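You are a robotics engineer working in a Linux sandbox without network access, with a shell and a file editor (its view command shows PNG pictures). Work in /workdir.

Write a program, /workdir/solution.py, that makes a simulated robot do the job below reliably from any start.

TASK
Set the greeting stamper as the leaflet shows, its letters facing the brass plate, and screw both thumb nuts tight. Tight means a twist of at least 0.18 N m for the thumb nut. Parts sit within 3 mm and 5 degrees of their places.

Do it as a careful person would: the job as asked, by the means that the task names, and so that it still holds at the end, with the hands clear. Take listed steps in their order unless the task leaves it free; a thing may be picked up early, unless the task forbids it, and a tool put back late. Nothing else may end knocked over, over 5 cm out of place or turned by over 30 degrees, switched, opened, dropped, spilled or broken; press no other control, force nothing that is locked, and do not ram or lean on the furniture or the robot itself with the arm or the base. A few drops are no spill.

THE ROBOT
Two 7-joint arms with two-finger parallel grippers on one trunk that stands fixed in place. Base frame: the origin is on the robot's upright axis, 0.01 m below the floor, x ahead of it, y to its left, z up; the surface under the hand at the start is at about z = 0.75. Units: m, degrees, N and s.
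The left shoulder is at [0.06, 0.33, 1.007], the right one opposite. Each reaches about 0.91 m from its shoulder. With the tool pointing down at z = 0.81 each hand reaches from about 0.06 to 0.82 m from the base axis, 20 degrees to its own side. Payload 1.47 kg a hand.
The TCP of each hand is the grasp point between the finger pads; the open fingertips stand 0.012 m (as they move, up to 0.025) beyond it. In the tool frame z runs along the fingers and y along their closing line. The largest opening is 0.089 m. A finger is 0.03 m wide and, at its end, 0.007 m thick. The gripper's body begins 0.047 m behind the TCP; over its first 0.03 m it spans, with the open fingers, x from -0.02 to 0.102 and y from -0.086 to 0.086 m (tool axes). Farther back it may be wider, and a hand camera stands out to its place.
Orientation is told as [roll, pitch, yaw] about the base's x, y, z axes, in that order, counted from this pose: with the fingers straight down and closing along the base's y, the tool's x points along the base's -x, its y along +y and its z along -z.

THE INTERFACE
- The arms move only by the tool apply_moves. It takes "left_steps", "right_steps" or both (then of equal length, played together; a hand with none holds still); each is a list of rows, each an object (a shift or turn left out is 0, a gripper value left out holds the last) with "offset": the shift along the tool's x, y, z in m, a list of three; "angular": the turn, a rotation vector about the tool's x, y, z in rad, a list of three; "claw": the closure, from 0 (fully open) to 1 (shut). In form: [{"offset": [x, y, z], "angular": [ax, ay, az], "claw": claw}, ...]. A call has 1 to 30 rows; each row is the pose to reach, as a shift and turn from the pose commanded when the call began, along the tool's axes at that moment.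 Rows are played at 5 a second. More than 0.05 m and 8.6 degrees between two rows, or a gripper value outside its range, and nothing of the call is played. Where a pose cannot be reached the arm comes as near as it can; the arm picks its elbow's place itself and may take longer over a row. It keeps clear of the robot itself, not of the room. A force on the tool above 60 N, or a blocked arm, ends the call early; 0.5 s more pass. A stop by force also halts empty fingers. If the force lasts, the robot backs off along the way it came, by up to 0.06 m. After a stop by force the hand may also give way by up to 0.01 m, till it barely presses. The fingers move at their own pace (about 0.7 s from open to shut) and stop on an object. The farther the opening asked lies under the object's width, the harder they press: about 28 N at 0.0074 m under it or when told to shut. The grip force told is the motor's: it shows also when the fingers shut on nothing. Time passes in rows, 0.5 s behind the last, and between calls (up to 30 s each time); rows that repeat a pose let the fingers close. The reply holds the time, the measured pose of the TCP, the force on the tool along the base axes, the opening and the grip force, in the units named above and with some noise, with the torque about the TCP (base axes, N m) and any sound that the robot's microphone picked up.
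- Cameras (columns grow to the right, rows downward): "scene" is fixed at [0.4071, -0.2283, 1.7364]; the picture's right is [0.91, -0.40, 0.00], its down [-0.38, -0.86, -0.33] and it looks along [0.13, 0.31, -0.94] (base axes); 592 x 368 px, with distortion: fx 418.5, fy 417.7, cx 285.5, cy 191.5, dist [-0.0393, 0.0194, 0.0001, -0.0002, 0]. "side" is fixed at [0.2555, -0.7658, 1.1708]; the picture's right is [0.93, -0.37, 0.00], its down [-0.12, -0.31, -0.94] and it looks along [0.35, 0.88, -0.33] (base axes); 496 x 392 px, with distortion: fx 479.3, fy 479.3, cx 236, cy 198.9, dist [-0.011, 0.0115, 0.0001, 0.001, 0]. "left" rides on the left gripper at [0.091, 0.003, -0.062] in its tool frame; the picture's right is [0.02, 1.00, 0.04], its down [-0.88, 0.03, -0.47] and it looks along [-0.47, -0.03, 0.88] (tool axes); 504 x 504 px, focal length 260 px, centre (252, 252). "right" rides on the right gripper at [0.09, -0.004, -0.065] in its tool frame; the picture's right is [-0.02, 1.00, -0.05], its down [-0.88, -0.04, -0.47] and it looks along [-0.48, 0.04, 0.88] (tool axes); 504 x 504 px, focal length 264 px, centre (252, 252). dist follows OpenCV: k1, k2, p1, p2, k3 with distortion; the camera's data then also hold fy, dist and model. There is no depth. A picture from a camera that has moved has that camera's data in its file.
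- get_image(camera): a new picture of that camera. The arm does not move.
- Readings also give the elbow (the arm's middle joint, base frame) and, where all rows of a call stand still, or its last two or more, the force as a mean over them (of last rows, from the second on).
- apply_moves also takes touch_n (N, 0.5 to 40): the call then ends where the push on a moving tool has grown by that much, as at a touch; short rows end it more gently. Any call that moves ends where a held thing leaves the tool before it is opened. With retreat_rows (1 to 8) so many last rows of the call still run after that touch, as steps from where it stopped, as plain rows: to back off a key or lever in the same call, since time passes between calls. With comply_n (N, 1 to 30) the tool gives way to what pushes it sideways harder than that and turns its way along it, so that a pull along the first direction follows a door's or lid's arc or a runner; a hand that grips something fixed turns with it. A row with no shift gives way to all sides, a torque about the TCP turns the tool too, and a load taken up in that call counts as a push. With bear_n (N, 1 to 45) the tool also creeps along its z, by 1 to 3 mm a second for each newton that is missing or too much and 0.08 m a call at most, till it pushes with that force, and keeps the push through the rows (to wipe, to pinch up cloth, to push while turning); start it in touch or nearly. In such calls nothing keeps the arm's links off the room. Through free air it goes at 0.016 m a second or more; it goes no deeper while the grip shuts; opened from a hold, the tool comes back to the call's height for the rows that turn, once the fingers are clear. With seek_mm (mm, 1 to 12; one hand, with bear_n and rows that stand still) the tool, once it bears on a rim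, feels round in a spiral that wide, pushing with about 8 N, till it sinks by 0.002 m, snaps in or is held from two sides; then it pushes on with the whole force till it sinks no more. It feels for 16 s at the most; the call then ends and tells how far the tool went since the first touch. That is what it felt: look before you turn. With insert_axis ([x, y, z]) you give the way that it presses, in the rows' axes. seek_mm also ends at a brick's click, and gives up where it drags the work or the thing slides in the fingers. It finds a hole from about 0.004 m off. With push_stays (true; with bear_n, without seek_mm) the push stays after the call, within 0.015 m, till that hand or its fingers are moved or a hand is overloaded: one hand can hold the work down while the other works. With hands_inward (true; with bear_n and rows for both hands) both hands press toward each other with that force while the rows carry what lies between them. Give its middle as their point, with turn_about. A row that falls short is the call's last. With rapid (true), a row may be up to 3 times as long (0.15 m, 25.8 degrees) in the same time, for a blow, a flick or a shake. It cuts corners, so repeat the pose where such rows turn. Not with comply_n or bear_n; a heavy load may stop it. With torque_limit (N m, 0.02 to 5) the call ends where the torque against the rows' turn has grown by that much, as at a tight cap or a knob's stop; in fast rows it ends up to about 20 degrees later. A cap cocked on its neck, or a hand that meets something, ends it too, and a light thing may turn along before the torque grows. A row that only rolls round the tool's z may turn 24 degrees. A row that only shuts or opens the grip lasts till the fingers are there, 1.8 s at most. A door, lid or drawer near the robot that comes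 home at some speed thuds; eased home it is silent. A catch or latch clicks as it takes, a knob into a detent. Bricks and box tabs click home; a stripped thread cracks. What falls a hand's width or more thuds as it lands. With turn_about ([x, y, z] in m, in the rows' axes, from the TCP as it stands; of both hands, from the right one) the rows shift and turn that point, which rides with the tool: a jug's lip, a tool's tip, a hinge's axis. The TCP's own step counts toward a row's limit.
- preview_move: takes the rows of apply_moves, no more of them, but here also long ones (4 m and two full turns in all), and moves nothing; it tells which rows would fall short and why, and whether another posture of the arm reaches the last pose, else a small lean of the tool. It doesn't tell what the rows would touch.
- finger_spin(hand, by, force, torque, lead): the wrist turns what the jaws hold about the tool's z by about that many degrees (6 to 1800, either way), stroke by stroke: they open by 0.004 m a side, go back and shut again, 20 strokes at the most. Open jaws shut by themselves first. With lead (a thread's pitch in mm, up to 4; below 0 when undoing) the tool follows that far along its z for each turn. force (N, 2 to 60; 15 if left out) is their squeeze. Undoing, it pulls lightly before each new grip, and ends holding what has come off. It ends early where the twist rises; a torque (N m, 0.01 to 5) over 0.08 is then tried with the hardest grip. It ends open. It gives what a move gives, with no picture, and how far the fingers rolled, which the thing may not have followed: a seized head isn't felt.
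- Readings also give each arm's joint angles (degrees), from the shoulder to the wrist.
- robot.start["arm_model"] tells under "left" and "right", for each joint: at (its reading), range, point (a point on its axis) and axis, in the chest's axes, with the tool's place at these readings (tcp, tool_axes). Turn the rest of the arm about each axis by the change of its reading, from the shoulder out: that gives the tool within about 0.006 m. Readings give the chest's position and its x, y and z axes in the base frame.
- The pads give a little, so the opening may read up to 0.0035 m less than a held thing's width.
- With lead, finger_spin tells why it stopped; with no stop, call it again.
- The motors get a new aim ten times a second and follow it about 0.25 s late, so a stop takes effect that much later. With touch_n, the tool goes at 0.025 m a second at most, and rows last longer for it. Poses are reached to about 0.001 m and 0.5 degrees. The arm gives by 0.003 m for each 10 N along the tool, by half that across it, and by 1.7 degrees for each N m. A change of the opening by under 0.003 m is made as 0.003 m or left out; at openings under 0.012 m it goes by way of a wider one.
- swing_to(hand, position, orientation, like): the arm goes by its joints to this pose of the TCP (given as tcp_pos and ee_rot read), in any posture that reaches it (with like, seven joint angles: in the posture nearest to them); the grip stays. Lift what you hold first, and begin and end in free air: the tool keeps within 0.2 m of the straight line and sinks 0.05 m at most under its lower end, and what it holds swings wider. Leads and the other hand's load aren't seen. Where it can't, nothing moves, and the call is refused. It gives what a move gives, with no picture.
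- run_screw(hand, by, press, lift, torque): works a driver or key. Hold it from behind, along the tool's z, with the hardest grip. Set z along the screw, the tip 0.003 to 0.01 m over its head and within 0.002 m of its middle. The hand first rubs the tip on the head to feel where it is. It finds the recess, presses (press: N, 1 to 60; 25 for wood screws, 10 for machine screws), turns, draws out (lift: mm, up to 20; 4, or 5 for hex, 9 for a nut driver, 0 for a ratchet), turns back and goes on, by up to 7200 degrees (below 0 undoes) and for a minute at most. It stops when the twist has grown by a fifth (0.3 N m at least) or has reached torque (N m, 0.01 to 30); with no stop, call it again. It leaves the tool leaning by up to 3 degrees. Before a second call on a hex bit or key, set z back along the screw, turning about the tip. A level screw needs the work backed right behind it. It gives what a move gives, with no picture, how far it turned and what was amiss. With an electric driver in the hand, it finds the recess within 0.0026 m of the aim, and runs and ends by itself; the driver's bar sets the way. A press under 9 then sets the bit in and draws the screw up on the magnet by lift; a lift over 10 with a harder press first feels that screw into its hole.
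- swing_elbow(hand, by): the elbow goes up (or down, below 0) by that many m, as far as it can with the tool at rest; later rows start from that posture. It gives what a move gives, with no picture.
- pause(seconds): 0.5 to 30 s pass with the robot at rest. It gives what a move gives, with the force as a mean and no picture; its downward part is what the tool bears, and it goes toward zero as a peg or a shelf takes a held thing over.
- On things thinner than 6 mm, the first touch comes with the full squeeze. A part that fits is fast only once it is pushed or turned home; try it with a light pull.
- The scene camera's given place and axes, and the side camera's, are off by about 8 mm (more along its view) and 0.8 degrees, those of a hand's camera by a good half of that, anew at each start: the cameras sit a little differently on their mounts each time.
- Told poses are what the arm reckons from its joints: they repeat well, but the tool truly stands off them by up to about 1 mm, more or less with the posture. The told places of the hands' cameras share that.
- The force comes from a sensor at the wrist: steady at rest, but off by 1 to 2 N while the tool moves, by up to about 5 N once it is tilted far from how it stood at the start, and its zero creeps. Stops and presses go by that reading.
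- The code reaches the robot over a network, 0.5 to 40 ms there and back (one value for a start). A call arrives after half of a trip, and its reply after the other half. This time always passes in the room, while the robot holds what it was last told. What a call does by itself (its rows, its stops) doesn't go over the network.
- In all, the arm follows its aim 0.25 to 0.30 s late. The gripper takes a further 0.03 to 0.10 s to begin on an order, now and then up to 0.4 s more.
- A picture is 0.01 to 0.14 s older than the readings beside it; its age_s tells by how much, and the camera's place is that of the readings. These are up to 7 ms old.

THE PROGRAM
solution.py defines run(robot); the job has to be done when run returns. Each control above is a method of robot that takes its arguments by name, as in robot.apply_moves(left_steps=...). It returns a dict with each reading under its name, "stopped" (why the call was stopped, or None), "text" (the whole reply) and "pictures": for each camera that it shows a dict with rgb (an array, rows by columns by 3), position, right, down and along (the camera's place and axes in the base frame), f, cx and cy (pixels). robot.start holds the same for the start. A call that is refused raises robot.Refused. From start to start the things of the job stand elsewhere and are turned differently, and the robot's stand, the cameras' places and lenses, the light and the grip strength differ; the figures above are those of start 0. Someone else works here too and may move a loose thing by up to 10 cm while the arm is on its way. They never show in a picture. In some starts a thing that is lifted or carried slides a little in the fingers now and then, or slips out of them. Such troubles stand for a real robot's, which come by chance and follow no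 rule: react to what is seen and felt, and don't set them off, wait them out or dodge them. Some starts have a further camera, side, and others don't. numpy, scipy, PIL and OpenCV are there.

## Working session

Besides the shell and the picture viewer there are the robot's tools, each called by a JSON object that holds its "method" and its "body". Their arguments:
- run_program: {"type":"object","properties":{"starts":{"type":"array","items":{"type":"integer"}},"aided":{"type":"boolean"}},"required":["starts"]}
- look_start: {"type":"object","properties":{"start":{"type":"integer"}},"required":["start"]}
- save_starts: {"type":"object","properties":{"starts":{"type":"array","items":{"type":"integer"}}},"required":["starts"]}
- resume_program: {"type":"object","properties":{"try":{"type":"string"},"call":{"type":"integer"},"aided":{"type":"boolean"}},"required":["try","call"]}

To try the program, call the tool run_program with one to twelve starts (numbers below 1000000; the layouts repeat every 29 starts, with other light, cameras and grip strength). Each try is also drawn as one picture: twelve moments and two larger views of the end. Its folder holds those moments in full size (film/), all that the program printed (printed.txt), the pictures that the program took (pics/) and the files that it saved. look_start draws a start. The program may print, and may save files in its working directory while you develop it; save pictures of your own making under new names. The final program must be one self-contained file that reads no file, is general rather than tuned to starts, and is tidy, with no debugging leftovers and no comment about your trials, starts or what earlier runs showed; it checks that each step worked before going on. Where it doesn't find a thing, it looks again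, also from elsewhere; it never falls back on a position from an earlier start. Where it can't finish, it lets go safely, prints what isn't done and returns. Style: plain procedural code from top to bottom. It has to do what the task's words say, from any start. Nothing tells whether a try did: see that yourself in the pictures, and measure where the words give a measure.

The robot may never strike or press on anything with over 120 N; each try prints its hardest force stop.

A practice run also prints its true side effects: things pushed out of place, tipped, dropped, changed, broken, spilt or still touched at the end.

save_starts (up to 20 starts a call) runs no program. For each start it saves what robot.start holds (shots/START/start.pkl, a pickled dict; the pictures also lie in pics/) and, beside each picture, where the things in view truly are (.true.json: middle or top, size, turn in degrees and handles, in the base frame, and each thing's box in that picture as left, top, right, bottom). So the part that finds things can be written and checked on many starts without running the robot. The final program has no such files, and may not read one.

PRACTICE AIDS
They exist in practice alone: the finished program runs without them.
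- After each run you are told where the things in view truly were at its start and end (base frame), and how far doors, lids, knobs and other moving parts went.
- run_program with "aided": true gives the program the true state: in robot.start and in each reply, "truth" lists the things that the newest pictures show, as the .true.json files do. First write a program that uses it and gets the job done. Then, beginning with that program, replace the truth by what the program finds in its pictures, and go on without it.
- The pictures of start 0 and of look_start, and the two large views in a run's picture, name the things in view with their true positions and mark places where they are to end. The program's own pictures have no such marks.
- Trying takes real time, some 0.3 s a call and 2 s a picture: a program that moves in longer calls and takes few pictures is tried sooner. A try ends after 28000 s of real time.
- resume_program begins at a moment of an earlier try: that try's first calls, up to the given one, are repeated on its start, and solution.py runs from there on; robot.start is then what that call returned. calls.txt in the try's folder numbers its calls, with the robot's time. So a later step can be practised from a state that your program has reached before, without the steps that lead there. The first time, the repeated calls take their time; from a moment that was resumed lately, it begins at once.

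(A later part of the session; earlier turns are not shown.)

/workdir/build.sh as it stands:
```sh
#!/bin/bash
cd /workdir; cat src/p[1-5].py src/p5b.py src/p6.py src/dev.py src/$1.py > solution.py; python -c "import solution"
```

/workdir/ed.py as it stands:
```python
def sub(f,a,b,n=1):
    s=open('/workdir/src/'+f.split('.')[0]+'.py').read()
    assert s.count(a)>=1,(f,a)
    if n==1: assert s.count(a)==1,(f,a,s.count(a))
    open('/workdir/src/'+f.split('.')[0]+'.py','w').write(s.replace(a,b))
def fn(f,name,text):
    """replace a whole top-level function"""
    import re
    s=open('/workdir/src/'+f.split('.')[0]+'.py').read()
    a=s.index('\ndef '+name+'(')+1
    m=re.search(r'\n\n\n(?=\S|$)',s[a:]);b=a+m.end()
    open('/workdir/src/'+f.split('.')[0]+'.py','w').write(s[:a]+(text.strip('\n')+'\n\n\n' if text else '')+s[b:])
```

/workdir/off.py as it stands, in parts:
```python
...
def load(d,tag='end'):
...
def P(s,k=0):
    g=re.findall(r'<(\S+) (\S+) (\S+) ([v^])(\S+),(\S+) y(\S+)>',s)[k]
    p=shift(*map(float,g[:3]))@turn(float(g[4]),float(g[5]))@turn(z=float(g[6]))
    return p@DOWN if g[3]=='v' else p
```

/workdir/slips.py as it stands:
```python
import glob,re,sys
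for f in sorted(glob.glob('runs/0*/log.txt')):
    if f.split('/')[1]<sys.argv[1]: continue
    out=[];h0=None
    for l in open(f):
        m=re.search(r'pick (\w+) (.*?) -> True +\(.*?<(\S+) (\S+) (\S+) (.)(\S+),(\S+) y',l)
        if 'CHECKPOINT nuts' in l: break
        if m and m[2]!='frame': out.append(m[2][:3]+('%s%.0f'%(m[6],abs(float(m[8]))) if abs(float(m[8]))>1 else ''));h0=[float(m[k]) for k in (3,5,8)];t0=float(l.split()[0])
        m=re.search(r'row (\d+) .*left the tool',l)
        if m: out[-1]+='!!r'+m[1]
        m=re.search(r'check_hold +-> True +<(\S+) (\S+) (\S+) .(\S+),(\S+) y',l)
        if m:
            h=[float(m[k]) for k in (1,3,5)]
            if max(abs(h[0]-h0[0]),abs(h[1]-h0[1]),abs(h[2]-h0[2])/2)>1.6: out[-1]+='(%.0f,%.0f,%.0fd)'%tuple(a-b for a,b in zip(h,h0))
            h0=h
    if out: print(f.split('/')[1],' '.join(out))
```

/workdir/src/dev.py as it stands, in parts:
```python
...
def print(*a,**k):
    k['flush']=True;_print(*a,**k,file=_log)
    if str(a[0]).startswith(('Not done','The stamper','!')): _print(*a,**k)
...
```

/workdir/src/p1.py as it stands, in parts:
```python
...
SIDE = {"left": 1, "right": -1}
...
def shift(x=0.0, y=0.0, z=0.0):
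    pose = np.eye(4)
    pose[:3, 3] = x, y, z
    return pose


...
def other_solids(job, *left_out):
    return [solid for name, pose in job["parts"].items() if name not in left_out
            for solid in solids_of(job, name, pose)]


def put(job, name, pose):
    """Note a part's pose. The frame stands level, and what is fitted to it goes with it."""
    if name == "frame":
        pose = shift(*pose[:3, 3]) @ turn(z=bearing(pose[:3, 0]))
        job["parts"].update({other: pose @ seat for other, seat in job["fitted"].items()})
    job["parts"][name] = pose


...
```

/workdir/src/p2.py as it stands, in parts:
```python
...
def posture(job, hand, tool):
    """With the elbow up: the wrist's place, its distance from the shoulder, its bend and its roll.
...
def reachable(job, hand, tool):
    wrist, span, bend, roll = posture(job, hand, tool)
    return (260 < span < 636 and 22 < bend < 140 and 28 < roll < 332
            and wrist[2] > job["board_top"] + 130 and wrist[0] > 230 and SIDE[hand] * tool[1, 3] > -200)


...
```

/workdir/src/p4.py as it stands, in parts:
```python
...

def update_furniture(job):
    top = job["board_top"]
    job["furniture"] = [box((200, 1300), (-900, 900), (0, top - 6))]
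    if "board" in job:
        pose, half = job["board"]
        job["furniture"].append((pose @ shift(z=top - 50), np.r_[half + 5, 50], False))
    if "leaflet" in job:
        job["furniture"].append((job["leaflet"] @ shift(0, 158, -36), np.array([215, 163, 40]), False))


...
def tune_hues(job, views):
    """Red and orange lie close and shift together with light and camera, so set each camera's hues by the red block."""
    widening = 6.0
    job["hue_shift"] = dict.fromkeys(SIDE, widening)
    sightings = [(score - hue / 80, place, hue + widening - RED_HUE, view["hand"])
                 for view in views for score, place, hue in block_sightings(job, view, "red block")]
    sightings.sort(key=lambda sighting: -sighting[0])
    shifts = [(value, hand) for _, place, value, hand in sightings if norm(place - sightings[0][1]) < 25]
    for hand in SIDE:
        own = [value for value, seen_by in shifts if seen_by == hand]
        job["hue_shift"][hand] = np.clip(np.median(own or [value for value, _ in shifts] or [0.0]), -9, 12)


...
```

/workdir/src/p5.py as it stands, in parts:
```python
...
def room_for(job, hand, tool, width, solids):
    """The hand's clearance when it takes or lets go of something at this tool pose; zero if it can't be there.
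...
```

View /workdir/v/a.png

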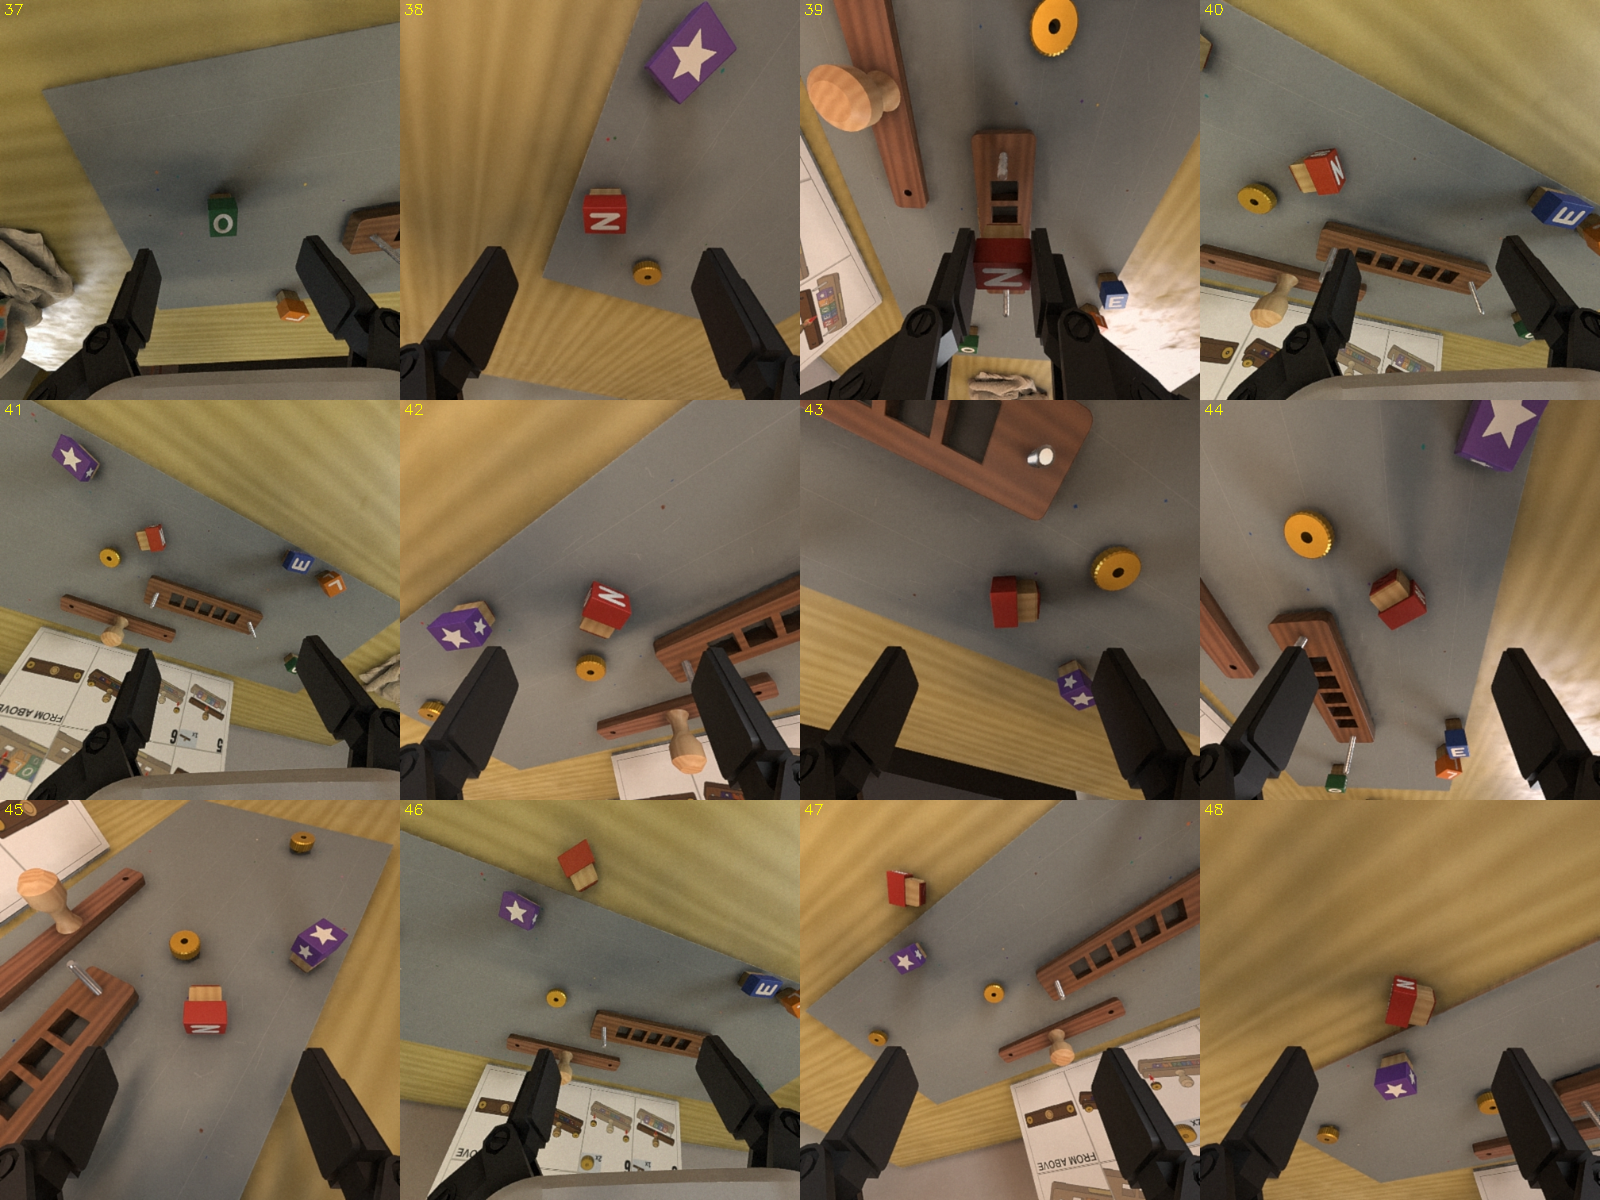

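```bash
cd /workdir && awk '{t=$0; if (NR>=158 && NR<=185) print substr(t,1,200)}' runs/054_start14/calls.txt; ls runs/054_start14/film; cat > t29.py <<'E'
from off import *
job,V=load('runs/054_start14','red')
job['held']['right']=('red block',P('<-6.7 -0.2 42.8 v-0.0,0.0 y-0.0>'))
seat=shift(-50.2,0,1.4);grip=inv(job['held']['right'][1])
for fr in (job['parts']['frame'],P('<652.4 110.6 737.0 ^0,0 y97.0>')):
    put(job,'frame',fr);tool=fr@seat@grip
    print(posture(job,'right',tool),room_for(job,'right',tool,29.27,other_solids(job,'red block')+job['furniture']))
E
python t29.py
```

```text
158 313.3 s apply_moves
159 314.3 s pause
160 314.3 s get_image
161 318.8 s apply_moves
162 319.8 s pause
163 319.8 s get_image
164 324.8 s apply_moves
165 325.9 s swing_elbow
166 326.9 s pause
167 326.9 s get_image
168 336.6 s apply_moves
169 337.6 s pause
170 337.6 s get_image
171 339.2 s apply_moves
172 340.3 s apply_moves
173 342.9 s apply_moves
174 344.2 s apply_moves
175 345.2 s apply_moves
176 348.3 s apply_moves
177 349.7 s apply_moves
178 351.4 s apply_moves
179 352.2 s apply_moves
180 353.7 s apply_moves
181 354.5 s apply_moves
182 359.5 s apply_moves
183 361.5 s swing_to
184 366.1 s apply_moves
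185 367.1 s pause
00_0s.png
01_37s.png
02_107s.png
03_162s.png
04_238s.png
05_337s.png
06_528s.png
07_725s.png
08_896s.png
09_1048s.png
10_1293s.png
11_1509s.png
(array([ 594.57,   12.85, 1027.68]), np.float64(635.5485929617797), np.float64(68.41851420135262), np.float64(295.7963944547813)) 3.4775975541856123
(array([ 595.16,   13.08, 1028.2 ]), np.float64(636.1804293406315), np.float64(68.72055260405416), np.float64(295.66594089660873)) 0.0
```

```bash
cd /workdir && sed -n 138,157p runs/054_start14/calls.txt | tr '\n' ';'; cp solution.py /tmp/sol_dev.py; cat > solution.py <<'E'
def run(robot):
    r=robot.start
    print({k:r[k] for k in r if k.endswith(('tcp_pos','width'))})
    for cam in ('scene','right'):
        print([(t['name'],t['centre'],t['yaw'],t['tilt']) for t in robot.get_image(camera=cam)['truth'] if 'red' in t['name']])
E
```

```text
138 272.1 s apply_moves;139 273.1 s pause;140 273.1 s get_image;141 279.8 s apply_moves;142 281.3 s apply_moves;143 284.1 s apply_moves;144 286.7 s apply_moves;145 288.0 s apply_moves;146 289.6 s apply_moves;147 290.9 s apply_moves;148 292.5 s apply_moves;149 293.5 s apply_moves;150 297.0 s apply_moves;151 301.4 s apply_moves;152 302.4 s pause;153 302.4 s get_image;154 304.5 s apply_moves;155 305.5 s pause;156 305.5 s get_image;157 308.3 s apply_moves;
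```

{"method": "resume_program", "body": {"try": "054_start14", "call": 150, "aided": true}}

```text
start 14: the program ran to its end; ended at 297 s after 2 calls; force stops 0; side effects: none; picture: runs/055_start14/film.png
truly, at the start (base frame, m): stamper frame middle [0.653, 0.111, 0.763], turned 97.0 degrees; red type block middle [0.551, -0.199, 0.753], turned -64.0 degrees; blue type block middle [0.52, 0.181, 0.753], turned -165.0 degrees; green type block middle [0.685, 0.337, 0.753], turned -91.0 degrees; orange type block middle [0.521, 0.249, 0.753], turned -23.0 degrees; purple type block middle [0.547, -0.1, 0.753], turned 163.0 degrees; stamper cover middle [0.751, -0.005, 0.766], turned -86.0 degrees; thumb nut middle [0.641, -0.049, 0.743], turned -107.0 degrees; thumb nut middle [0.624, -0.257, 0.743], turned 3.0 degrees; stamper parts board middle [0.66, 0.065, 0.734], turned -87.0 degrees
truly, at the end (base frame, m): stamper frame middle [0.653, 0.111, 0.763], turned 97.0 degrees; red type block middle [0.579, 0.08, 0.753], turned -45.0 degrees; blue type block middle [0.52, 0.181, 0.753], turned -165.0 degrees; green type block middle [0.685, 0.337, 0.753], turned -91.0 degrees; orange type block middle [0.521, 0.249, 0.753], turned -23.0 degrees; purple type block middle [0.547, -0.1, 0.753], turned 163.0 degrees; stamper cover middle [0.751, -0.005, 0.766], turned -86.0 degrees; thumb nut middle [0.641, -0.049, 0.743], turned -107.0 degrees; thumb nut middle [0.624, -0.257, 0.743], turned 3.0 degrees; painted t-shirt middle [0.586, 0.632, 0.763], its own corners (two of the hem, then the upper outer ends) [[0.664, 0.641, 0.732], [0.593, 0.629, 0.732], [0.531, 0.728, 0.732], [0.645, 0.558, 0.732]], the middle of its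 top edge [0.501, 0.65, 0.736], 20% lying open
{'left_tcp_pos': [0.42, 0.3997, 1.0063], 'left_width': 0.0889, 'right_tcp_pos': [0.4199, -0.4001, 1.007], 'right_width': 0.0889}
[('red type block', [0.579, 0.08, 0.753], -45.0, 0)]
[('red type block', [0.579, 0.08, 0.753], -45.0, 0)]
```

{"method": "resume_program", "body": {"try": "054_start14", "call": 151, "aided": true}}

```text
start 14: the program ran to its end; ended at 301 s after 2 calls; force stops 0; side effects: none; picture: runs/056_start14/film.png
truly, at the start (base frame, m): stamper frame middle [0.653, 0.111, 0.763], turned 97.0 degrees; red type block middle [0.551, -0.199, 0.753], turned -64.0 degrees; blue type block middle [0.52, 0.181, 0.753], turned -165.0 degrees; green type block middle [0.685, 0.337, 0.753], turned -91.0 degrees; orange type block middle [0.521, 0.249, 0.753], turned -23.0 degrees; purple type block middle [0.547, -0.1, 0.753], turned 163.0 degrees; stamper cover middle [0.751, -0.005, 0.766], turned -86.0 degrees; thumb nut middle [0.641, -0.049, 0.743], turned -107.0 degrees; thumb nut middle [0.624, -0.257, 0.743], turned 3.0 degrees; stamper parts board middle [0.66, 0.065, 0.734], turned -87.0 degrees
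truly, at the end (base frame, m): stamper frame middle [0.653, 0.111, 0.763], turned 97.0 degrees; red type block middle [0.591, -0.009, 0.749], turned -54.0 degrees; blue type block middle [0.52, 0.181, 0.753], turned -165.0 degrees; green type block middle [0.685, 0.337, 0.753], turned -91.0 degrees; orange type block middle [0.521, 0.249, 0.753], turned -23.0 degrees; purple type block middle [0.547, -0.1, 0.753], turned 163.0 degrees; stamper cover middle [0.751, -0.005, 0.766], turned -86.0 degrees; thumb nut middle [0.641, -0.049, 0.743], turned -107.0 degrees; thumb nut middle [0.624, -0.257, 0.743], turned 3.0 degrees; stamper parts board middle [0.66, 0.065, 0.734], turned -87.0 degrees; stamper leaflet middle [0.927, 0.08, 0.863], turned -87.0 degrees
{'left_tcp_pos': [0.5794, 0.0795, 0.816], 'left_width': 0.0889, 'right_tcp_pos': [0.4201, -0.3997, 1.0068], 'right_width': 0.0889}
[('red type block', [0.591, -0.01, 0.748], -58.0, 83)]
[('red type block', [0.591, -0.009, 0.749], -54.0, 87)]
```

```bash
cd /workdir && python - <<'E'
from ed import *
fn('p2','reachable','''def reachable(job, hand, tool):
    """A laden hand is allowed a little more, so that a plan still holds once its poses are measured anew."""
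    wrist, span, bend, roll = posture(job, hand, tool)
    margins = (span - 260, 635 - span, bend - 22, 140 - bend, roll - 28, 332 - roll,
               wrist[2] - job["board_top"] - 130, wrist[0] - 230, SIDE[hand] * tool[1, 3] + 200)
    return min(margins) > (-2 if hand in job["held"] else 0)
''')
E
cat src/p[1-5].py src/p5b.py src/p6.py > /tmp/final.py
cat > chk.py <<'E'
import ast,re,sys,collections
s=open(sys.argv[1]).read();t=ast.parse(s)
loads=collections.Counter(n.id for n in ast.walk(t) if isinstance(n,ast.Name) and isinstance(n.ctx,ast.Load))
for n in t.body:
    names=[n.name] if isinstance(n,ast.FunctionDef) else [x.id for tg in getattr(n,'targets',[]) for x in ast.walk(tg) if isinstance(x,ast.Name)]
    for m in names:
        if not loads[m] and m!='run': print('unused',m)
    if isinstance(n,ast.FunctionDef):
        L={x.id for x in ast.walk(n) if isinstance(x,ast.Name) and isinstance(x.ctx,ast.Load)}
        S={x.id for x in ast.walk(n) if isinstance(x,ast.Name) and isinstance(x.ctx,ast.Store)}|{a.arg for a in n.args.args}
        if S-L-{'_'}: print('unused local',n.name,S-L-{'_'})
for i,l in enumerate(s.split('\n'),1):
    if len(l)>120: print('long',i,len(l),l.strip()[:70])
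print({k:c for k,c in collections.Counter(re.findall(r'job\["(\w+)"\]',s)).items()},len(s.split('\n')))
E
python chk.py /tmp/final.py; ./build.sh x2
```

```text
unused HEAD_HALF
long 1346 121 if tool[2, 2] < -0.48 and abs(tool[2, 1]) < 0.2 and settling <= 7.5 * 
long 1364 122 poses.sort(key=lambda pose: (not can_be_righted(job, pose, others), ab
long 1561 121 """Turn the held nut on, following its thread, to this angle from the 
long 1779 121 target = max(places, key=lambda pose: min(board_margin(job, apply(pose
{'scale': 27, 'parts': 51, 'fitted': 14, 'camera': 6, 'held': 16, 'reply': 14, 'shoulder': 11, 'board_top': 18, 'aim': 26, 'robot': 7, 'furniture': 11, 'told_camera': 4, 'finger_sights': 2, 'hue_shift': 3, 'grey': 2, 'board': 6, 'leaflet': 5, 'examined': 5, 'tried': 2, 'grip_width': 6, 'twists': 5} 1880
```

{"method": "run_program", "body": {"starts": [58,59,60,61,62,63,64,65,66,67,68,69], "aided": true}}

```text
start 58: the program ran to its end; ended at 1732 s after 895 calls; force stops 0; side effects: none; picture: runs/057_start58/film.png
truly, at the start (base frame, m): stamper frame middle [0.675, 0.197, 0.782], turned -4.0 degrees; red type block middle [0.572, -0.219, 0.772], turned 14.0 degrees; purple type block middle [0.457, 0.254, 0.761], turned -32.0 degrees; green type block middle [0.556, -0.285, 0.772], turned -3.0 degrees; orange type block middle [0.608, 0.257, 0.772], turned 77.0 degrees; blue type block middle [0.512, 0.138, 0.772], turned 0.0 degrees; stamper cover middle [0.717, 0.049, 0.785], turned -23.0 degrees; thumb nut middle [0.752, -0.17, 0.763], turned -96.0 degrees; thumb nut middle [0.754, -0.282, 0.763], turned -148.0 degrees; stamper parts board middle [0.666, 0.023, 0.753], turned -85.0 degrees
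truly, at the end (base frame, m): stamper frame middle [0.599, 0.002, 0.782], turned -90.0 degrees; red type block middle [0.599, 0.052, 0.773], turned -90.0 degrees; purple type block middle [0.599, 0.027, 0.773], turned -90.0 degrees; green type block middle [0.599, 0.002, 0.773], turned -90.0 degrees; orange type block middle [0.599, -0.024, 0.773], turned -90.0 degrees; blue type block middle [0.599, -0.05, 0.773], turned -90.0 degrees; stamper cover middle [0.599, 0.002, 0.819], turned 90.0 degrees; thumb nut middle [0.599, 0.084, 0.807], turned -129.0 degrees; thumb nut middle [0.6, -0.081, 0.807], turned 1.0 degrees; painted t-shirt middle [0.563, 0.607, 0.782], its own corners (two of the hem, then the upper outer ends) [[0.641, 0.62, 0.751], [0.57, 0.603, 0.751], [0.504, 0.699, 0.751], [0.626, 0.536, 0.751]], the middle of its top edge [0.477, 0.62, 0.755], 20% lying open
The stamper is set. The nuts bore 0.30 and 0.30 N m.
! set_aside 9 examineF 1 pickF 0 feel 0 STOP 3 room 0 tables 1 hue [2, 2] rpgob

start 59: the program ran to its end; ended at 1261 s after 708 calls; force stops 0; side effects: none; picture: runs/057_start59/film.png
truly, at the start (base frame, m): stamper frame middle [0.664, 0.001, 0.777], turned -84.0 degrees; red type block middle [0.585, -0.204, 0.767], turned -136.0 degrees; purple type block middle [0.571, 0.253, 0.767], turned 103.0 degrees; green type block middle [0.742, 0.311, 0.767], turned -160.0 degrees; orange type block middle [0.635, -0.293, 0.767], turned 172.0 degrees; blue type block middle [0.486, 0.154, 0.761], turned -80.0 degrees; stamper cover middle [0.767, 0.069, 0.78], turned 102.0 degrees; thumb nut middle [0.822, -0.127, 0.758], turned 142.0 degrees; thumb nut middle [0.662, -0.195, 0.758], turned -100.0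 degrees; stamper parts board middle [0.702, 0.027, 0.749], turned -86.0 degrees
truly, at the end (base frame, m): stamper frame middle [0.615, -0.001, 0.777], turned -91.0 degrees; red type block middle [0.616, 0.049, 0.769], turned -91.0 degrees; purple type block middle [0.615, 0.024, 0.769], turned -91.0 degrees; green type block middle [0.615, -0.001, 0.769], turned -91.0 degrees; orange type block middle [0.615, -0.025, 0.769], turned -91.0 degrees; blue type block middle [0.614, -0.05, 0.769], turned -91.0 degrees; stamper cover middle [0.614, -0.001, 0.813], turned 89.0 degrees; thumb nut middle [0.616, 0.079, 0.801], turned 91.0 degrees; thumb nut middle [0.614, -0.081, 0.801], turned -154.0 degrees; painted t-shirt middle [0.617, 0.594, 0.778], its own corners (two of the hem, then the upper outer ends) [[0.696, 0.604, 0.747], [0.625, 0.59, 0.747], [0.561, 0.688, 0.747], [0.677, 0.521, 0.747]], the middle of its top edge [0.532, 0.61, 0.751], 20% lying open
The stamper is set. The nuts bore 0.30 and 0.29 N m.
! set_aside 1 examineF 0 pickF 0 feel 0 STOP 1 room 0 tables 1 hue [-1, -7] rpgob

start 60: the program ran to its end; ended at 1373 s after 746 calls; force stops 0; side effects: none; picture: runs/057_start60/film.png
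truly, at the start (base frame, m): stamper frame middle [0.674, 0.053, 0.776], turned 84.0 degrees; red type block middle [0.619, 0.148, 0.766], turned 133.0 degrees; orange type block middle [0.496, -0.372, 0.766], turned 53.0 degrees; green type block middle [0.555, -0.145, 0.766], turned -158.0 degrees; purple type block middle [0.56, -0.068, 0.766], turned -129.0 degrees; blue type block middle [0.545, 0.119, 0.766], turned -152.0 degrees; stamper cover middle [0.771, 0.083, 0.78], turned 98.0 degrees; thumb nut middle [0.627, -0.14, 0.757], turned 12.0 degrees; thumb nut middle [0.72, -0.316, 0.757], turned -153.0 degrees; stamper parts board middle [0.659, -0.072, 0.747], turned -95.0 degrees
truly, at the end (base frame, m): stamper frame middle [0.6, -0.001, 0.776], turned 91.0 degrees; red type block middle [0.601, -0.052, 0.768], turned 91.0 degrees; orange type block middle [0.601, -0.026, 0.768], turned 91.0 degrees; green type block middle [0.6, -0.001, 0.768], turned 91.0 degrees; purple type block middle [0.6, 0.024, 0.768], turned 91.0 degrees; blue type block middle [0.599, 0.049, 0.768], turned 91.0 degrees; stamper cover middle [0.6, -0.001, 0.813], turned 91.0 degrees; thumb nut middle [0.599, 0.081, 0.801], turned 169.0 degrees; thumb nut middle [0.601, -0.083, 0.801], turned -165.0 degrees; painted t-shirt middle [0.666, 0.5, 0.776], its own corners (two of the hem, then the upper outer ends) [[0.746, 0.498, 0.746], [0.673, 0.496, 0.746], [0.626, 0.603, 0.745], [0.714, 0.419, 0.745]], the middle of its top edge [0.585, 0.53, 0.749], 20% lying open
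The stamper is set. The nuts bore 0.33 and 0.34 N m.
! set_aside 3 examineF 1 pickF 0 feel 0 STOP 2 room 0 tables 1 hue [6, 3] rogpb

start 61: the program ran to its end; ended at 1569 s after 861 calls; force stops 0; side effects: none; picture: runs/057_start61/film.png
truly, at the start (base frame, m): stamper frame middle [0.743, 0.117, 0.762], turned 63.0 degrees; red type block middle [0.779, 0.302, 0.752], turned 163.0 degrees; purple type block middle [0.623, 0.107, 0.752], turned -87.0 degrees; green type block middle [0.657, 0.312, 0.752], turned 115.0 degrees; orange type block middle [0.536, -0.215, 0.752], turned -32.0 degrees; blue type block middle [0.564, -0.091, 0.752], turned 24.0 degrees; stamper cover middle [0.765, -0.078, 0.765], turned 69.0 degrees; thumb nut middle [0.729, -0.055, 0.744], turned -104.0 degrees; thumb nut middle [0.649, -0.224, 0.744], turned -103.0 degrees; stamper parts board middle [0.727, 0.031, 0.734], turned -105.0 degrees
truly, at the end (base frame, m): stamper frame middle [0.649, -0.001, 0.762], turned 90.0 degrees; red type block middle [0.648, -0.049, 0.754], turned 90.0 degrees; purple type block middle [0.648, -0.025, 0.754], turned 90.0 degrees; green type block middle [0.648, -0.002, 0.754], turned 90.0 degrees; orange type block middle [0.648, 0.022, 0.754], turned 90.0 degrees; blue type block middle [0.648, 0.046, 0.754], turned 90.0 degrees; stamper cover middle [0.648, -0.002, 0.796], turned 90.0 degrees; thumb nut middle [0.648, 0.076, 0.785], turned -101.0 degrees; thumb nut middle [0.649, -0.078, 0.785], turned 17.0 degrees
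The stamper is set. The nuts bore 0.54 and 0.53 N m.
! set_aside 5 examineF 1 pickF 0 feel 0 STOP 0 room 0 tables 1 hue [-3, -3] rpgob

start 62: the program ran to its end; ended at 1571 s after 880 calls; force stops 0; side effects: none; picture: runs/057_start62/film.png
truly, at the start (base frame, m): stamper frame middle [0.694, 0.175, 0.78], turned 96.0 degrees; red type block middle [0.467, -0.063, 0.764], turned -149.0 degrees; purple type block middle [0.738, 0.356, 0.77], turned -89.0 degrees; green type block middle [0.604, 0.292, 0.77], turned -33.0 degrees; orange type block middle [0.568, -0.227, 0.77], turned 42.0 degrees; blue type block middle [0.532, 0.15, 0.764], turned -129.0 degrees; stamper cover middle [0.813, 0.272, 0.783], turned 79.0 degrees; thumb nut middle [0.739, -0.013, 0.761], turned 74.0 degrees; thumb nut middle [0.696, -0.231, 0.761], turned -123.0 degrees
truly, at the end (base frame, m): stamper frame middle [0.616, -0.001, 0.78], turned 90.0 degrees; red type block middle [0.616, -0.048, 0.772], turned 90.0 degrees; purple type block middle [0.616, -0.024, 0.772], turned 90.0 degrees; green type block middle [0.616, -0.001, 0.772], turned 90.0 degrees; orange type block middle [0.615, 0.023, 0.772], turned 90.0 degrees; blue type block middle [0.615, 0.047, 0.772], turned 90.0 degrees; stamper cover middle [0.616, -0.001, 0.814], turned 91.0 degrees; thumb nut middle [0.615, 0.077, 0.803], turned 132.0 degrees; thumb nut middle [0.616, -0.078, 0.803], turned -118.0 degrees
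The stamper is set. The nuts bore 0.24 and 0.22 N m.
! set_aside 3 examineF 0 pickF 0 feel 0 STOP 0 room 0 tables 1 hue [4, 7] rpgob

start 63: the program ran to its end; ended at 1363 s after 750 calls; force stops 0; side effects: none; picture: runs/057_start63/film.png
truly, at the start (base frame, m): stamper frame middle [0.646, 0.166, 0.767], turned -83.0 degrees; red type block middle [0.537, 0.034, 0.758], turned -19.0 degrees; orange type block middle [0.545, -0.087, 0.758], turned 79.0 degrees; green type block middle [0.671, 0.343, 0.758], turned -39.0 degrees; purple type block middle [0.403, 0.3, 0.752], turned 68.0 degrees; blue type block middle [0.542, 0.091, 0.758], turned 14.0 degrees; stamper cover middle [0.724, 0.245, 0.77], turned 81.0 degrees; thumb nut middle [0.761, -0.031, 0.749], turned 144.0 degrees; thumb nut middle [0.745, -0.193, 0.749], turned -36.0 degrees; stamper parts board middle [0.677, 0.109, 0.74], turned -86.0 degrees
truly, at the end (base frame, m): stamper frame middle [0.601, 0.002, 0.767], turned -89.0 degrees; red type block middle [0.6, 0.049, 0.759], turned -89.0 degrees; orange type block middle [0.601, 0.025, 0.759], turned -88.0 degrees; green type block middle [0.602, 0.001, 0.759], turned -89.0 degrees; purple type block middle [0.602, -0.022, 0.759], turned -89.0 degrees; blue type block middle [0.603, -0.046, 0.759], turned -89.0 degrees; stamper cover middle [0.602, 0.001, 0.802], turned 91.0 degrees; thumb nut middle [0.6, 0.078, 0.791], turned -22.0 degrees; thumb nut middle [0.603, -0.075, 0.79], turned -93.0 degrees; painted t-shirt middle [0.591, 0.675, 0.769], its own corners (two of the hem, then the upper outer ends) [[0.67, 0.685, 0.738], [0.598, 0.671, 0.738], [0.535, 0.769, 0.738], [0.651, 0.602, 0.738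]], the middle of its top edge [0.506, 0.691, 0.742], 20% lying open
The stamper is set. The nuts bore 0.40 and 0.40 N m.
! set_aside 3 examineF 0 pickF 0 feel 0 STOP 1 room 0 tables 1 hue [1, -1] rogpb

start 64: the program ran to its end; ended at 1295 s after 711 calls; force stops 0; side effects: none; picture: runs/057_start64/film.png
truly, at the start (base frame, m): stamper frame middle [0.583, 0.095, 0.768], turned 76.0 degrees; red type block middle [0.374, -0.105, 0.752], turned -59.0 degrees; orange type block middle [0.528, -0.039, 0.758], turned -6.0 degrees; green type block middle [0.484, 0.046, 0.758], turned -75.0 degrees; purple type block middle [0.624, 0.256, 0.758], turned 109.0 degrees; blue type block middle [0.483, -0.098, 0.758], turned -83.0 degrees; stamper cover middle [0.681, 0.032, 0.771], turned -69.0 degrees; thumb nut middle [0.667, -0.115, 0.749], turned -46.0 degrees; thumb nut middle [0.569, -0.316, 0.749], turned -128.0 degrees; stamper parts board middle [0.622, 0.008, 0.739], turned -92.0 degrees
truly, at the end (base frame, m): stamper frame middle [0.6, 0.0, 0.768], turned 90.0 degrees; red type block middle [0.599, -0.049, 0.759], turned 89.0 degrees; orange type block middle [0.6, -0.024, 0.759], turned 90.0 degrees; green type block middle [0.6, 0.0, 0.759], turned 90.0 degrees; purple type block middle [0.6, 0.025, 0.759], turned 89.0 degrees; blue type block middle [0.6, 0.049, 0.759], turned 89.0 degrees; stamper cover middle [0.599, 0.0, 0.803], turned -91.0 degrees; thumb nut middle [0.6, 0.08, 0.791], turned -69.0 degrees; thumb nut middle [0.599, -0.08, 0.792], turned 63.0 degrees; painted t-shirt middle [0.599, 0.58, 0.768], its own corners (two of the hem, then the upper outer ends) [[0.678, 0.582, 0.738], [0.605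, 0.576, 0.738], [0.553, 0.68, 0.737], [0.651, 0.501, 0.737]], the middle of its top edge [0.516, 0.605, 0.741], 20% lying open
The stamper is set. The nuts bore 0.51 and 0.56 N m.
! set_aside 1 examineF 1 pickF 0 feel 1 STOP 1 room 0 tables 1 hue [3, 8] rogpb

start 65: the program ran to its end; ended at 1278 s after 727 calls; force stops 0; side effects: none; picture: runs/057_start65/film.png
truly, at the start (base frame, m): stamper frame middle [0.673, -0.124, 0.779], turned 87.0 degrees; red type block middle [0.512, -0.239, 0.769], turned -118.0 degrees; purple type block middle [0.582, 0.062, 0.769], turned 144.0 degrees; blue type block middle [0.495, -0.163, 0.764], turned 81.0 degrees; orange type block middle [0.498, -0.317, 0.769], turned 125.0 degrees; green type block middle [0.676, 0.062, 0.769], turned -153.0 degrees; stamper cover middle [0.768, -0.14, 0.783], turned -92.0 degrees; thumb nut middle [0.669, -0.277, 0.76], turned 121.0 degrees; thumb nut middle [0.705, -0.472, 0.76], turned -112.0 degrees; stamper parts board middle [0.67, -0.198, 0.75], turned -100.0 degrees
truly, at the end (base frame, m): stamper frame middle [0.624, 0.0, 0.779], turned 90.0 degrees; red type block middle [0.625, -0.05, 0.771], turned 91.0 degrees; purple type block middle [0.625, -0.025, 0.771], turned 90.0 degrees; blue type block middle [0.624, 0.0, 0.771], turned 90.0 degrees; orange type block middle [0.624, 0.025, 0.771], turned 90.0 degrees; green type block middle [0.624, 0.05, 0.771], turned 91.0 degrees; stamper cover middle [0.624, 0.0, 0.816], turned -90.0 degrees; thumb nut middle [0.624, 0.081, 0.804], turned -48.0 degrees; thumb nut middle [0.625, -0.082, 0.804], turned 101.0 degrees; painted t-shirt middle [0.73, 0.371, 0.779], its own corners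 (two of the hem, then the upper outer ends) [[0.809, 0.361, 0.749], [0.736, 0.366, 0.749], [0.7, 0.476, 0.749], [0.77, 0.285, 0.749]], the middle of its top edge [0.652, 0.408, 0.753], 20% lying open; stamper parts board middle [0.67, -0.198, 0.75], turned -100.0 degrees
The stamper is set. The nuts bore 0.30 and 0.41 N m.
! set_aside 2 examineF 1 pickF 1 feel 1 STOP 4 room 0 tables 1 hue [-4, 1] rpbog

start 66: the program ran to its end; ended at 1448 s after 774 calls; force stops 0; side effects: none; picture: runs/057_start66/film.png
truly, at the start (base frame, m): stamper frame middle [0.621, 0.031, 0.774], turned 76.0 degrees; red type block middle [0.424, -0.209, 0.758], turned 123.0 degrees; orange type block middle [0.565, 0.21, 0.764], turned -153.0 degrees; green type block middle [0.543, -0.314, 0.764], turned -129.0 degrees; purple type block middle [0.564, 0.13, 0.764], turned -138.0 degrees; blue type block middle [0.65, 0.243, 0.764], turned 128.0 degrees; stamper cover middle [0.774, 0.139, 0.777], turned 77.0 degrees; thumb nut middle [0.673, -0.163, 0.754], turned -73.0 degrees; thumb nut middle [0.627, -0.365, 0.754], turned 101.0 degrees; stamper parts board middle [0.665, -0.018, 0.745], turned -95.0 degrees
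truly, at the end (base frame, m): stamper frame middle [0.599, -0.001, 0.774], turned 90.0 degrees; red type block middle [0.599, -0.051, 0.765], turned 89.0 degrees; orange type block middle [0.599, -0.026, 0.765], turned 89.0 degrees; green type block middle [0.599, -0.001, 0.765], turned 90.0 degrees; purple type block middle [0.6, 0.024, 0.765], turned 90.0 degrees; blue type block middle [0.6, 0.05, 0.765], turned 90.0 degrees; stamper cover middle [0.599, -0.001, 0.811], turned 89.0 degrees; thumb nut middle [0.6, 0.082, 0.798], turned 5.0 degrees; thumb nut middle [0.599, -0.083, 0.799], turned -166.0 degrees; painted t-shirt middle [0.666, 0.554, 0.774], its own corners (two of the hem, then the upper outer ends) [[0.746, 0.553, 0.743], [0.673, 0.55, 0.743], [0.625, 0.657, 0.743], [0.715, 0.474, 0.743]], the middle of its top edge [0.585, 0.583, 0.747], 20% lying open
The stamper is set. The nuts bore 0.33 and 0.30 N m.
! set_aside 4 examineF 0 pickF 0 feel 0 STOP 1 room 0 tables 1 hue [4, 7] rogpb

start 67: the program ran to its end; ended at 1727 s after 968 calls; force stops 0; side effects: none; picture: runs/057_start67/film.png
truly, at the start (base frame, m): stamper frame middle [0.642, 0.117, 0.759], turned -61.0 degrees; red type block middle [0.553, 0.377, 0.75], turned 44.0 degrees; orange type block middle [0.675, 0.396, 0.75], turned -148.0 degrees; green type block middle [0.549, 0.09, 0.75], turned -51.0 degrees; purple type block middle [0.621, -0.032, 0.75], turned 149.0 degrees; blue type block middle [0.573, -0.005, 0.75], turned 47.0 degrees; stamper cover middle [0.728, 0.22, 0.762], turned 93.0 degrees; thumb nut middle [0.815, 0.16, 0.742], turned -44.0 degrees; thumb nut middle [0.689, -0.189, 0.742], turned 112.0 degrees; stamper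 parts board middle [0.683, 0.126, 0.733], turned -81.0 degrees
truly, at the end (base frame, m): stamper frame middle [0.631, 0.001, 0.759], turned -89.0 degrees; red type block middle [0.63, 0.046, 0.751], turned -88.0 degrees; orange type block middle [0.63, 0.023, 0.751], turned -89.0 degrees; green type block middle [0.631, 0.001, 0.751], turned -89.0 degrees; purple type block middle [0.631, -0.021, 0.751], turned -89.0 degrees; blue type block middle [0.632, -0.044, 0.751], turned -89.0 degrees; stamper cover middle [0.631, 0.001, 0.792], turned 91.0 degrees; thumb nut middle [0.63, 0.074, 0.781], turned 141.0 degrees; thumb nut middle [0.632, -0.072, 0.781], turned 151.0 degrees; painted t-shirt middle [0.532, 0.689, 0.762], its own corners (two of the hem, then the upper outer ends) [[0.609, 0.707, 0.732], [0.54, 0.687, 0.732], [0.467, 0.778, 0.731], [0.599, 0.623, 0.731]], the middle of its top edge [0.446, 0.697, 0.735], 20% lying open
The stamper is set. The nuts bore 0.21 and 0.24 N m.
! set_aside 2 examineF 1 pickF 0 feel 0 STOP 0 room 0 tables 1 hue [8, 8] rogpb

start 68: the program ran to its end; ended at 1324 s after 723 calls; force stops 0; side effects: none; picture: runs/057_start68/film.png
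truly, at the start (base frame, m): stamper frame middle [0.673, -0.045, 0.773], turned -29.0 degrees; red type block middle [0.71, 0.323, 0.763], turned -78.0 degrees; purple type block middle [0.613, 0.221, 0.763], turned 5.0 degrees; green type block middle [0.552, -0.051, 0.763], turned 73.0 degrees; blue type block middle [0.496, 0.03, 0.758], turned 29.0 degrees; orange type block middle [0.497, -0.161, 0.758], turned -89.0 degrees; stamper cover middle [0.739, 0.182, 0.776], turned -57.0 degrees; thumb nut middle [0.664, 0.057, 0.755], turned -85.0 degrees; thumb nut middle [0.759, -0.239, 0.755], turned 59.0 degrees; stamper parts board middle [0.678, 0.056, 0.746], turned -83.0 degrees
truly, at the end (base frame, m): stamper frame middle [0.599, -0.001, 0.773], turned -90.0 degrees; red type block middle [0.598, 0.046, 0.765], turned -90.0 degrees; purple type block middle [0.598, 0.023, 0.765], turned -90.0 degrees; green type block middle [0.599, -0.001, 0.765], turned -90.0 degrees; blue type block middle [0.599, -0.024, 0.765], turned -90.0 degrees; orange type block middle [0.599, -0.047, 0.765], turned -90.0 degrees; stamper cover middle [0.599, 0.0, 0.807], turned 90.0 degrees; thumb nut middle [0.598, 0.075, 0.795], turned -45.0 degrees; thumb nut middle [0.599, -0.076, 0.795], turned 26.0 degrees; painted t-shirt middle [0.567, 0.618, 0.775], its own corners (two of the hem, then the upper outer ends) [[0.645, 0.632, 0.744], [0.575, 0.615, 0.744], [0.507, 0.71, 0.744], [0.631, 0.548, 0.744]], the middle of its top edge [0.481, 0.63, 0.748], 20% lying open
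The stamper is set. The nuts bore 0.35 and 0.37 N m.
! set_aside 0 examineF 1 pickF 0 feel 0 STOP 0 room 0 tables 1 hue [2, 1] rpgbo

start 69: the program ran to its end; ended at 1682 s after 912 calls; force stops 0; side effects: none; picture: runs/057_start69/film.png
truly, at the start (base frame, m): stamper frame middle [0.589, 0.104, 0.774], turned -84.0 degrees; red type block middle [0.532, 0.019, 0.765], turned -26.0 degrees; purple type block middle [0.392, 0.286, 0.759], turned 125.0 degrees; green type block middle [0.561, -0.062, 0.765], turned 26.0 degrees; blue type block middle [0.527, -0.181, 0.765], turned -59.0 degrees; orange type block middle [0.696, 0.331, 0.765], turned -68.0 degrees; stamper cover middle [0.66, 0.108, 0.777], turned -84.0 degrees; thumb nut middle [0.666, -0.036, 0.757], turned 58.0 degrees; thumb nut middle [0.597, -0.118, 0.757], turned 154.0 degrees; stamper parts board middle [0.634, 0.095, 0.748], turned -84.0 degrees; painted t-shirt middle [0.535, 0.659, 0.776], its own corners (two of the hem, then the upper outer ends) [[0.614, 0.672, 0.746], [0.543, 0.656, 0.746], [0.477, 0.752, 0.746], [0.597, 0.588, 0.746]], the middle of its top edge [0.45, 0.673, 0.75], 20% lying open
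truly, at the end (base frame, m): stamper frame middle [0.599, 0.001, 0.774], turned -89.0 degrees; red type block middle [0.599, 0.047, 0.766], turned -90.0 degrees; purple type block middle [0.599, 0.024, 0.766], turned -89.0 degrees; green type block middle [0.599, 0.002, 0.766], turned -89.0 degrees; blue type block middle [0.599, -0.021, 0.766], turned -90.0 degrees; orange type block middle [0.6, -0.044, 0.766], turned -90.0 degrees; stamper cover middle [0.599, 0.002, 0.807], turned -89.0 degrees; thumb nut middle [0.599, 0.075, 0.796], turned -33.0 degrees; thumb nut middle [0.6, -0.072, 0.796], turned 108.0 degrees; painted t-shirt middle [0.535, 0.659, 0.776], its own corners (two of the hem, then the upper outer ends) [[0.614, 0.672, 0.746], [0.543, 0.656, 0.746], [0.477, 0.752, 0.746], [0.597, 0.588, 0.746]], the middle of its top edge [0.45, 0.673, 0.75], 20% lying open
The stamper is set. The nuts bore 0.51 and 0.47 N m.
! set_aside 6 examineF 1 pickF 0 feel 0 STOP 3 room 0 tables 1 hue [0, 0] rpgbo
```

```bash
cd /workdir && cat src/p[1-5].py src/p5b.py src/p6.py > /tmp/final.py && python chk.py /tmp/final.py; wc -l src/*.py; grep -n "HEAD_HALF" src/*.py; awk 'length>120{print FILENAME": "FNR": "$0}' src/p*.py
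```

```text
unused HEAD_HALF
long 1346 121 if tool[2, 2] < -0.48 and abs(tool[2, 1]) < 0.2 and settling <= 7.5 * 
long 1364 122 poses.sort(key=lambda pose: (not can_be_righted(job, pose, others), ab
long 1561 121 """Turn the held nut on, following its thread, to this angle from the 
long 1779 121 target = max(places, key=lambda pose: min(board_margin(job, apply(pose
{'scale': 27, 'parts': 51, 'fitted': 14, 'camera': 6, 'held': 16, 'reply': 14, 'shoulder': 11, 'board_top': 18, 'aim': 26, 'robot': 7, 'furniture': 11, 'told_camera': 4, 'finger_sights': 2, 'hue_shift': 3, 'grey': 2, 'board': 6, 'leaflet': 5, 'examined': 5, 'tried': 2, 'grip_width': 6, 'twists': 5} 1880
    59 src/dev.py
   279 src/p1.py
   160 src/p2.py
   203 src/p3.py
   585 src/p4.py
   318 src/p5.py
    82 src/p5b.py
   252 src/p6.py
    10 src/x1.py
    45 src/x10.py
    52 src/x11.py
    40 src/x12.py
    41 src/x13.py
    44 src/x14.py
    20 src/x15.py
    21 src/x2.py
    24 src/x3.py
    24 src/x4.py
    45 src/x5.py
    25 src/x7.py
    30 src/x8.py
    34 src/x9.py
  2393 total
src/p1.py:159:HEAD_HALF = np.array([10.8, 13.8, 7.5])
src/p5.py: 119:         if tool[2, 2] < -0.48 and abs(tool[2, 1]) < 0.2 and settling <= 7.5 * (name in NUTS) + 2 * (hand in job["held"]):
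src/p5.py: 137:         poses.sort(key=lambda pose: (not can_be_righted(job, pose, others), abs(posture(job, hand, pose @ grip)[3] - 90)))
src/p5b.py: 16:     """Turn the held nut on, following its thread, to this angle from the start pose. Returns why it stopped, or None."""
src/p6.py: 152:         target = max(places, key=lambda pose: min(board_margin(job, apply(pose, [(-100, 0, 0), (100, 0, 0)])).min(), 50))
```

```bash
cd /workdir && python slips.py 057 2>&1 | tail -60
```

```text
057_start58 red red purv45 pur gre gre ora blu covv10 sec sec firv10!!r19 fir^60!!r1 fir^60 fir^90 firv30 fir
057_start59 red pur gre ora blu covv10 secv30 sec fir
057_start60 red orav8 gre pur blu covv10 sec fir!!r5 fir^60 firv30 fir
057_start61 red pur^60 purv45 pur gre ora ora blu covv30 fir fir secv10 sec
057_start62 red pur gre ora ora blu covv20 sec sec firv10 fir
057_start63 red ora gre gre pur blu cov secv20 sec fir fir
057_start64 red ora gre pur blu cov sec fir fir
057_start65 red!!r8 red pur blu ora grev8 covv10 sec!!r12 sec fir
057_start66 red ora gre pur blu covv10 sec!!r18 sec^60 secv38 sec fir fir
057_start67 red ora gre pur blu cov secv20 sec fir fir
057_start68 red pur grev8 blu ora cov fir sec
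057_start69 red red red purv8 gre!!r30 grev52 gre gre blu ora cov sec sec fir
```

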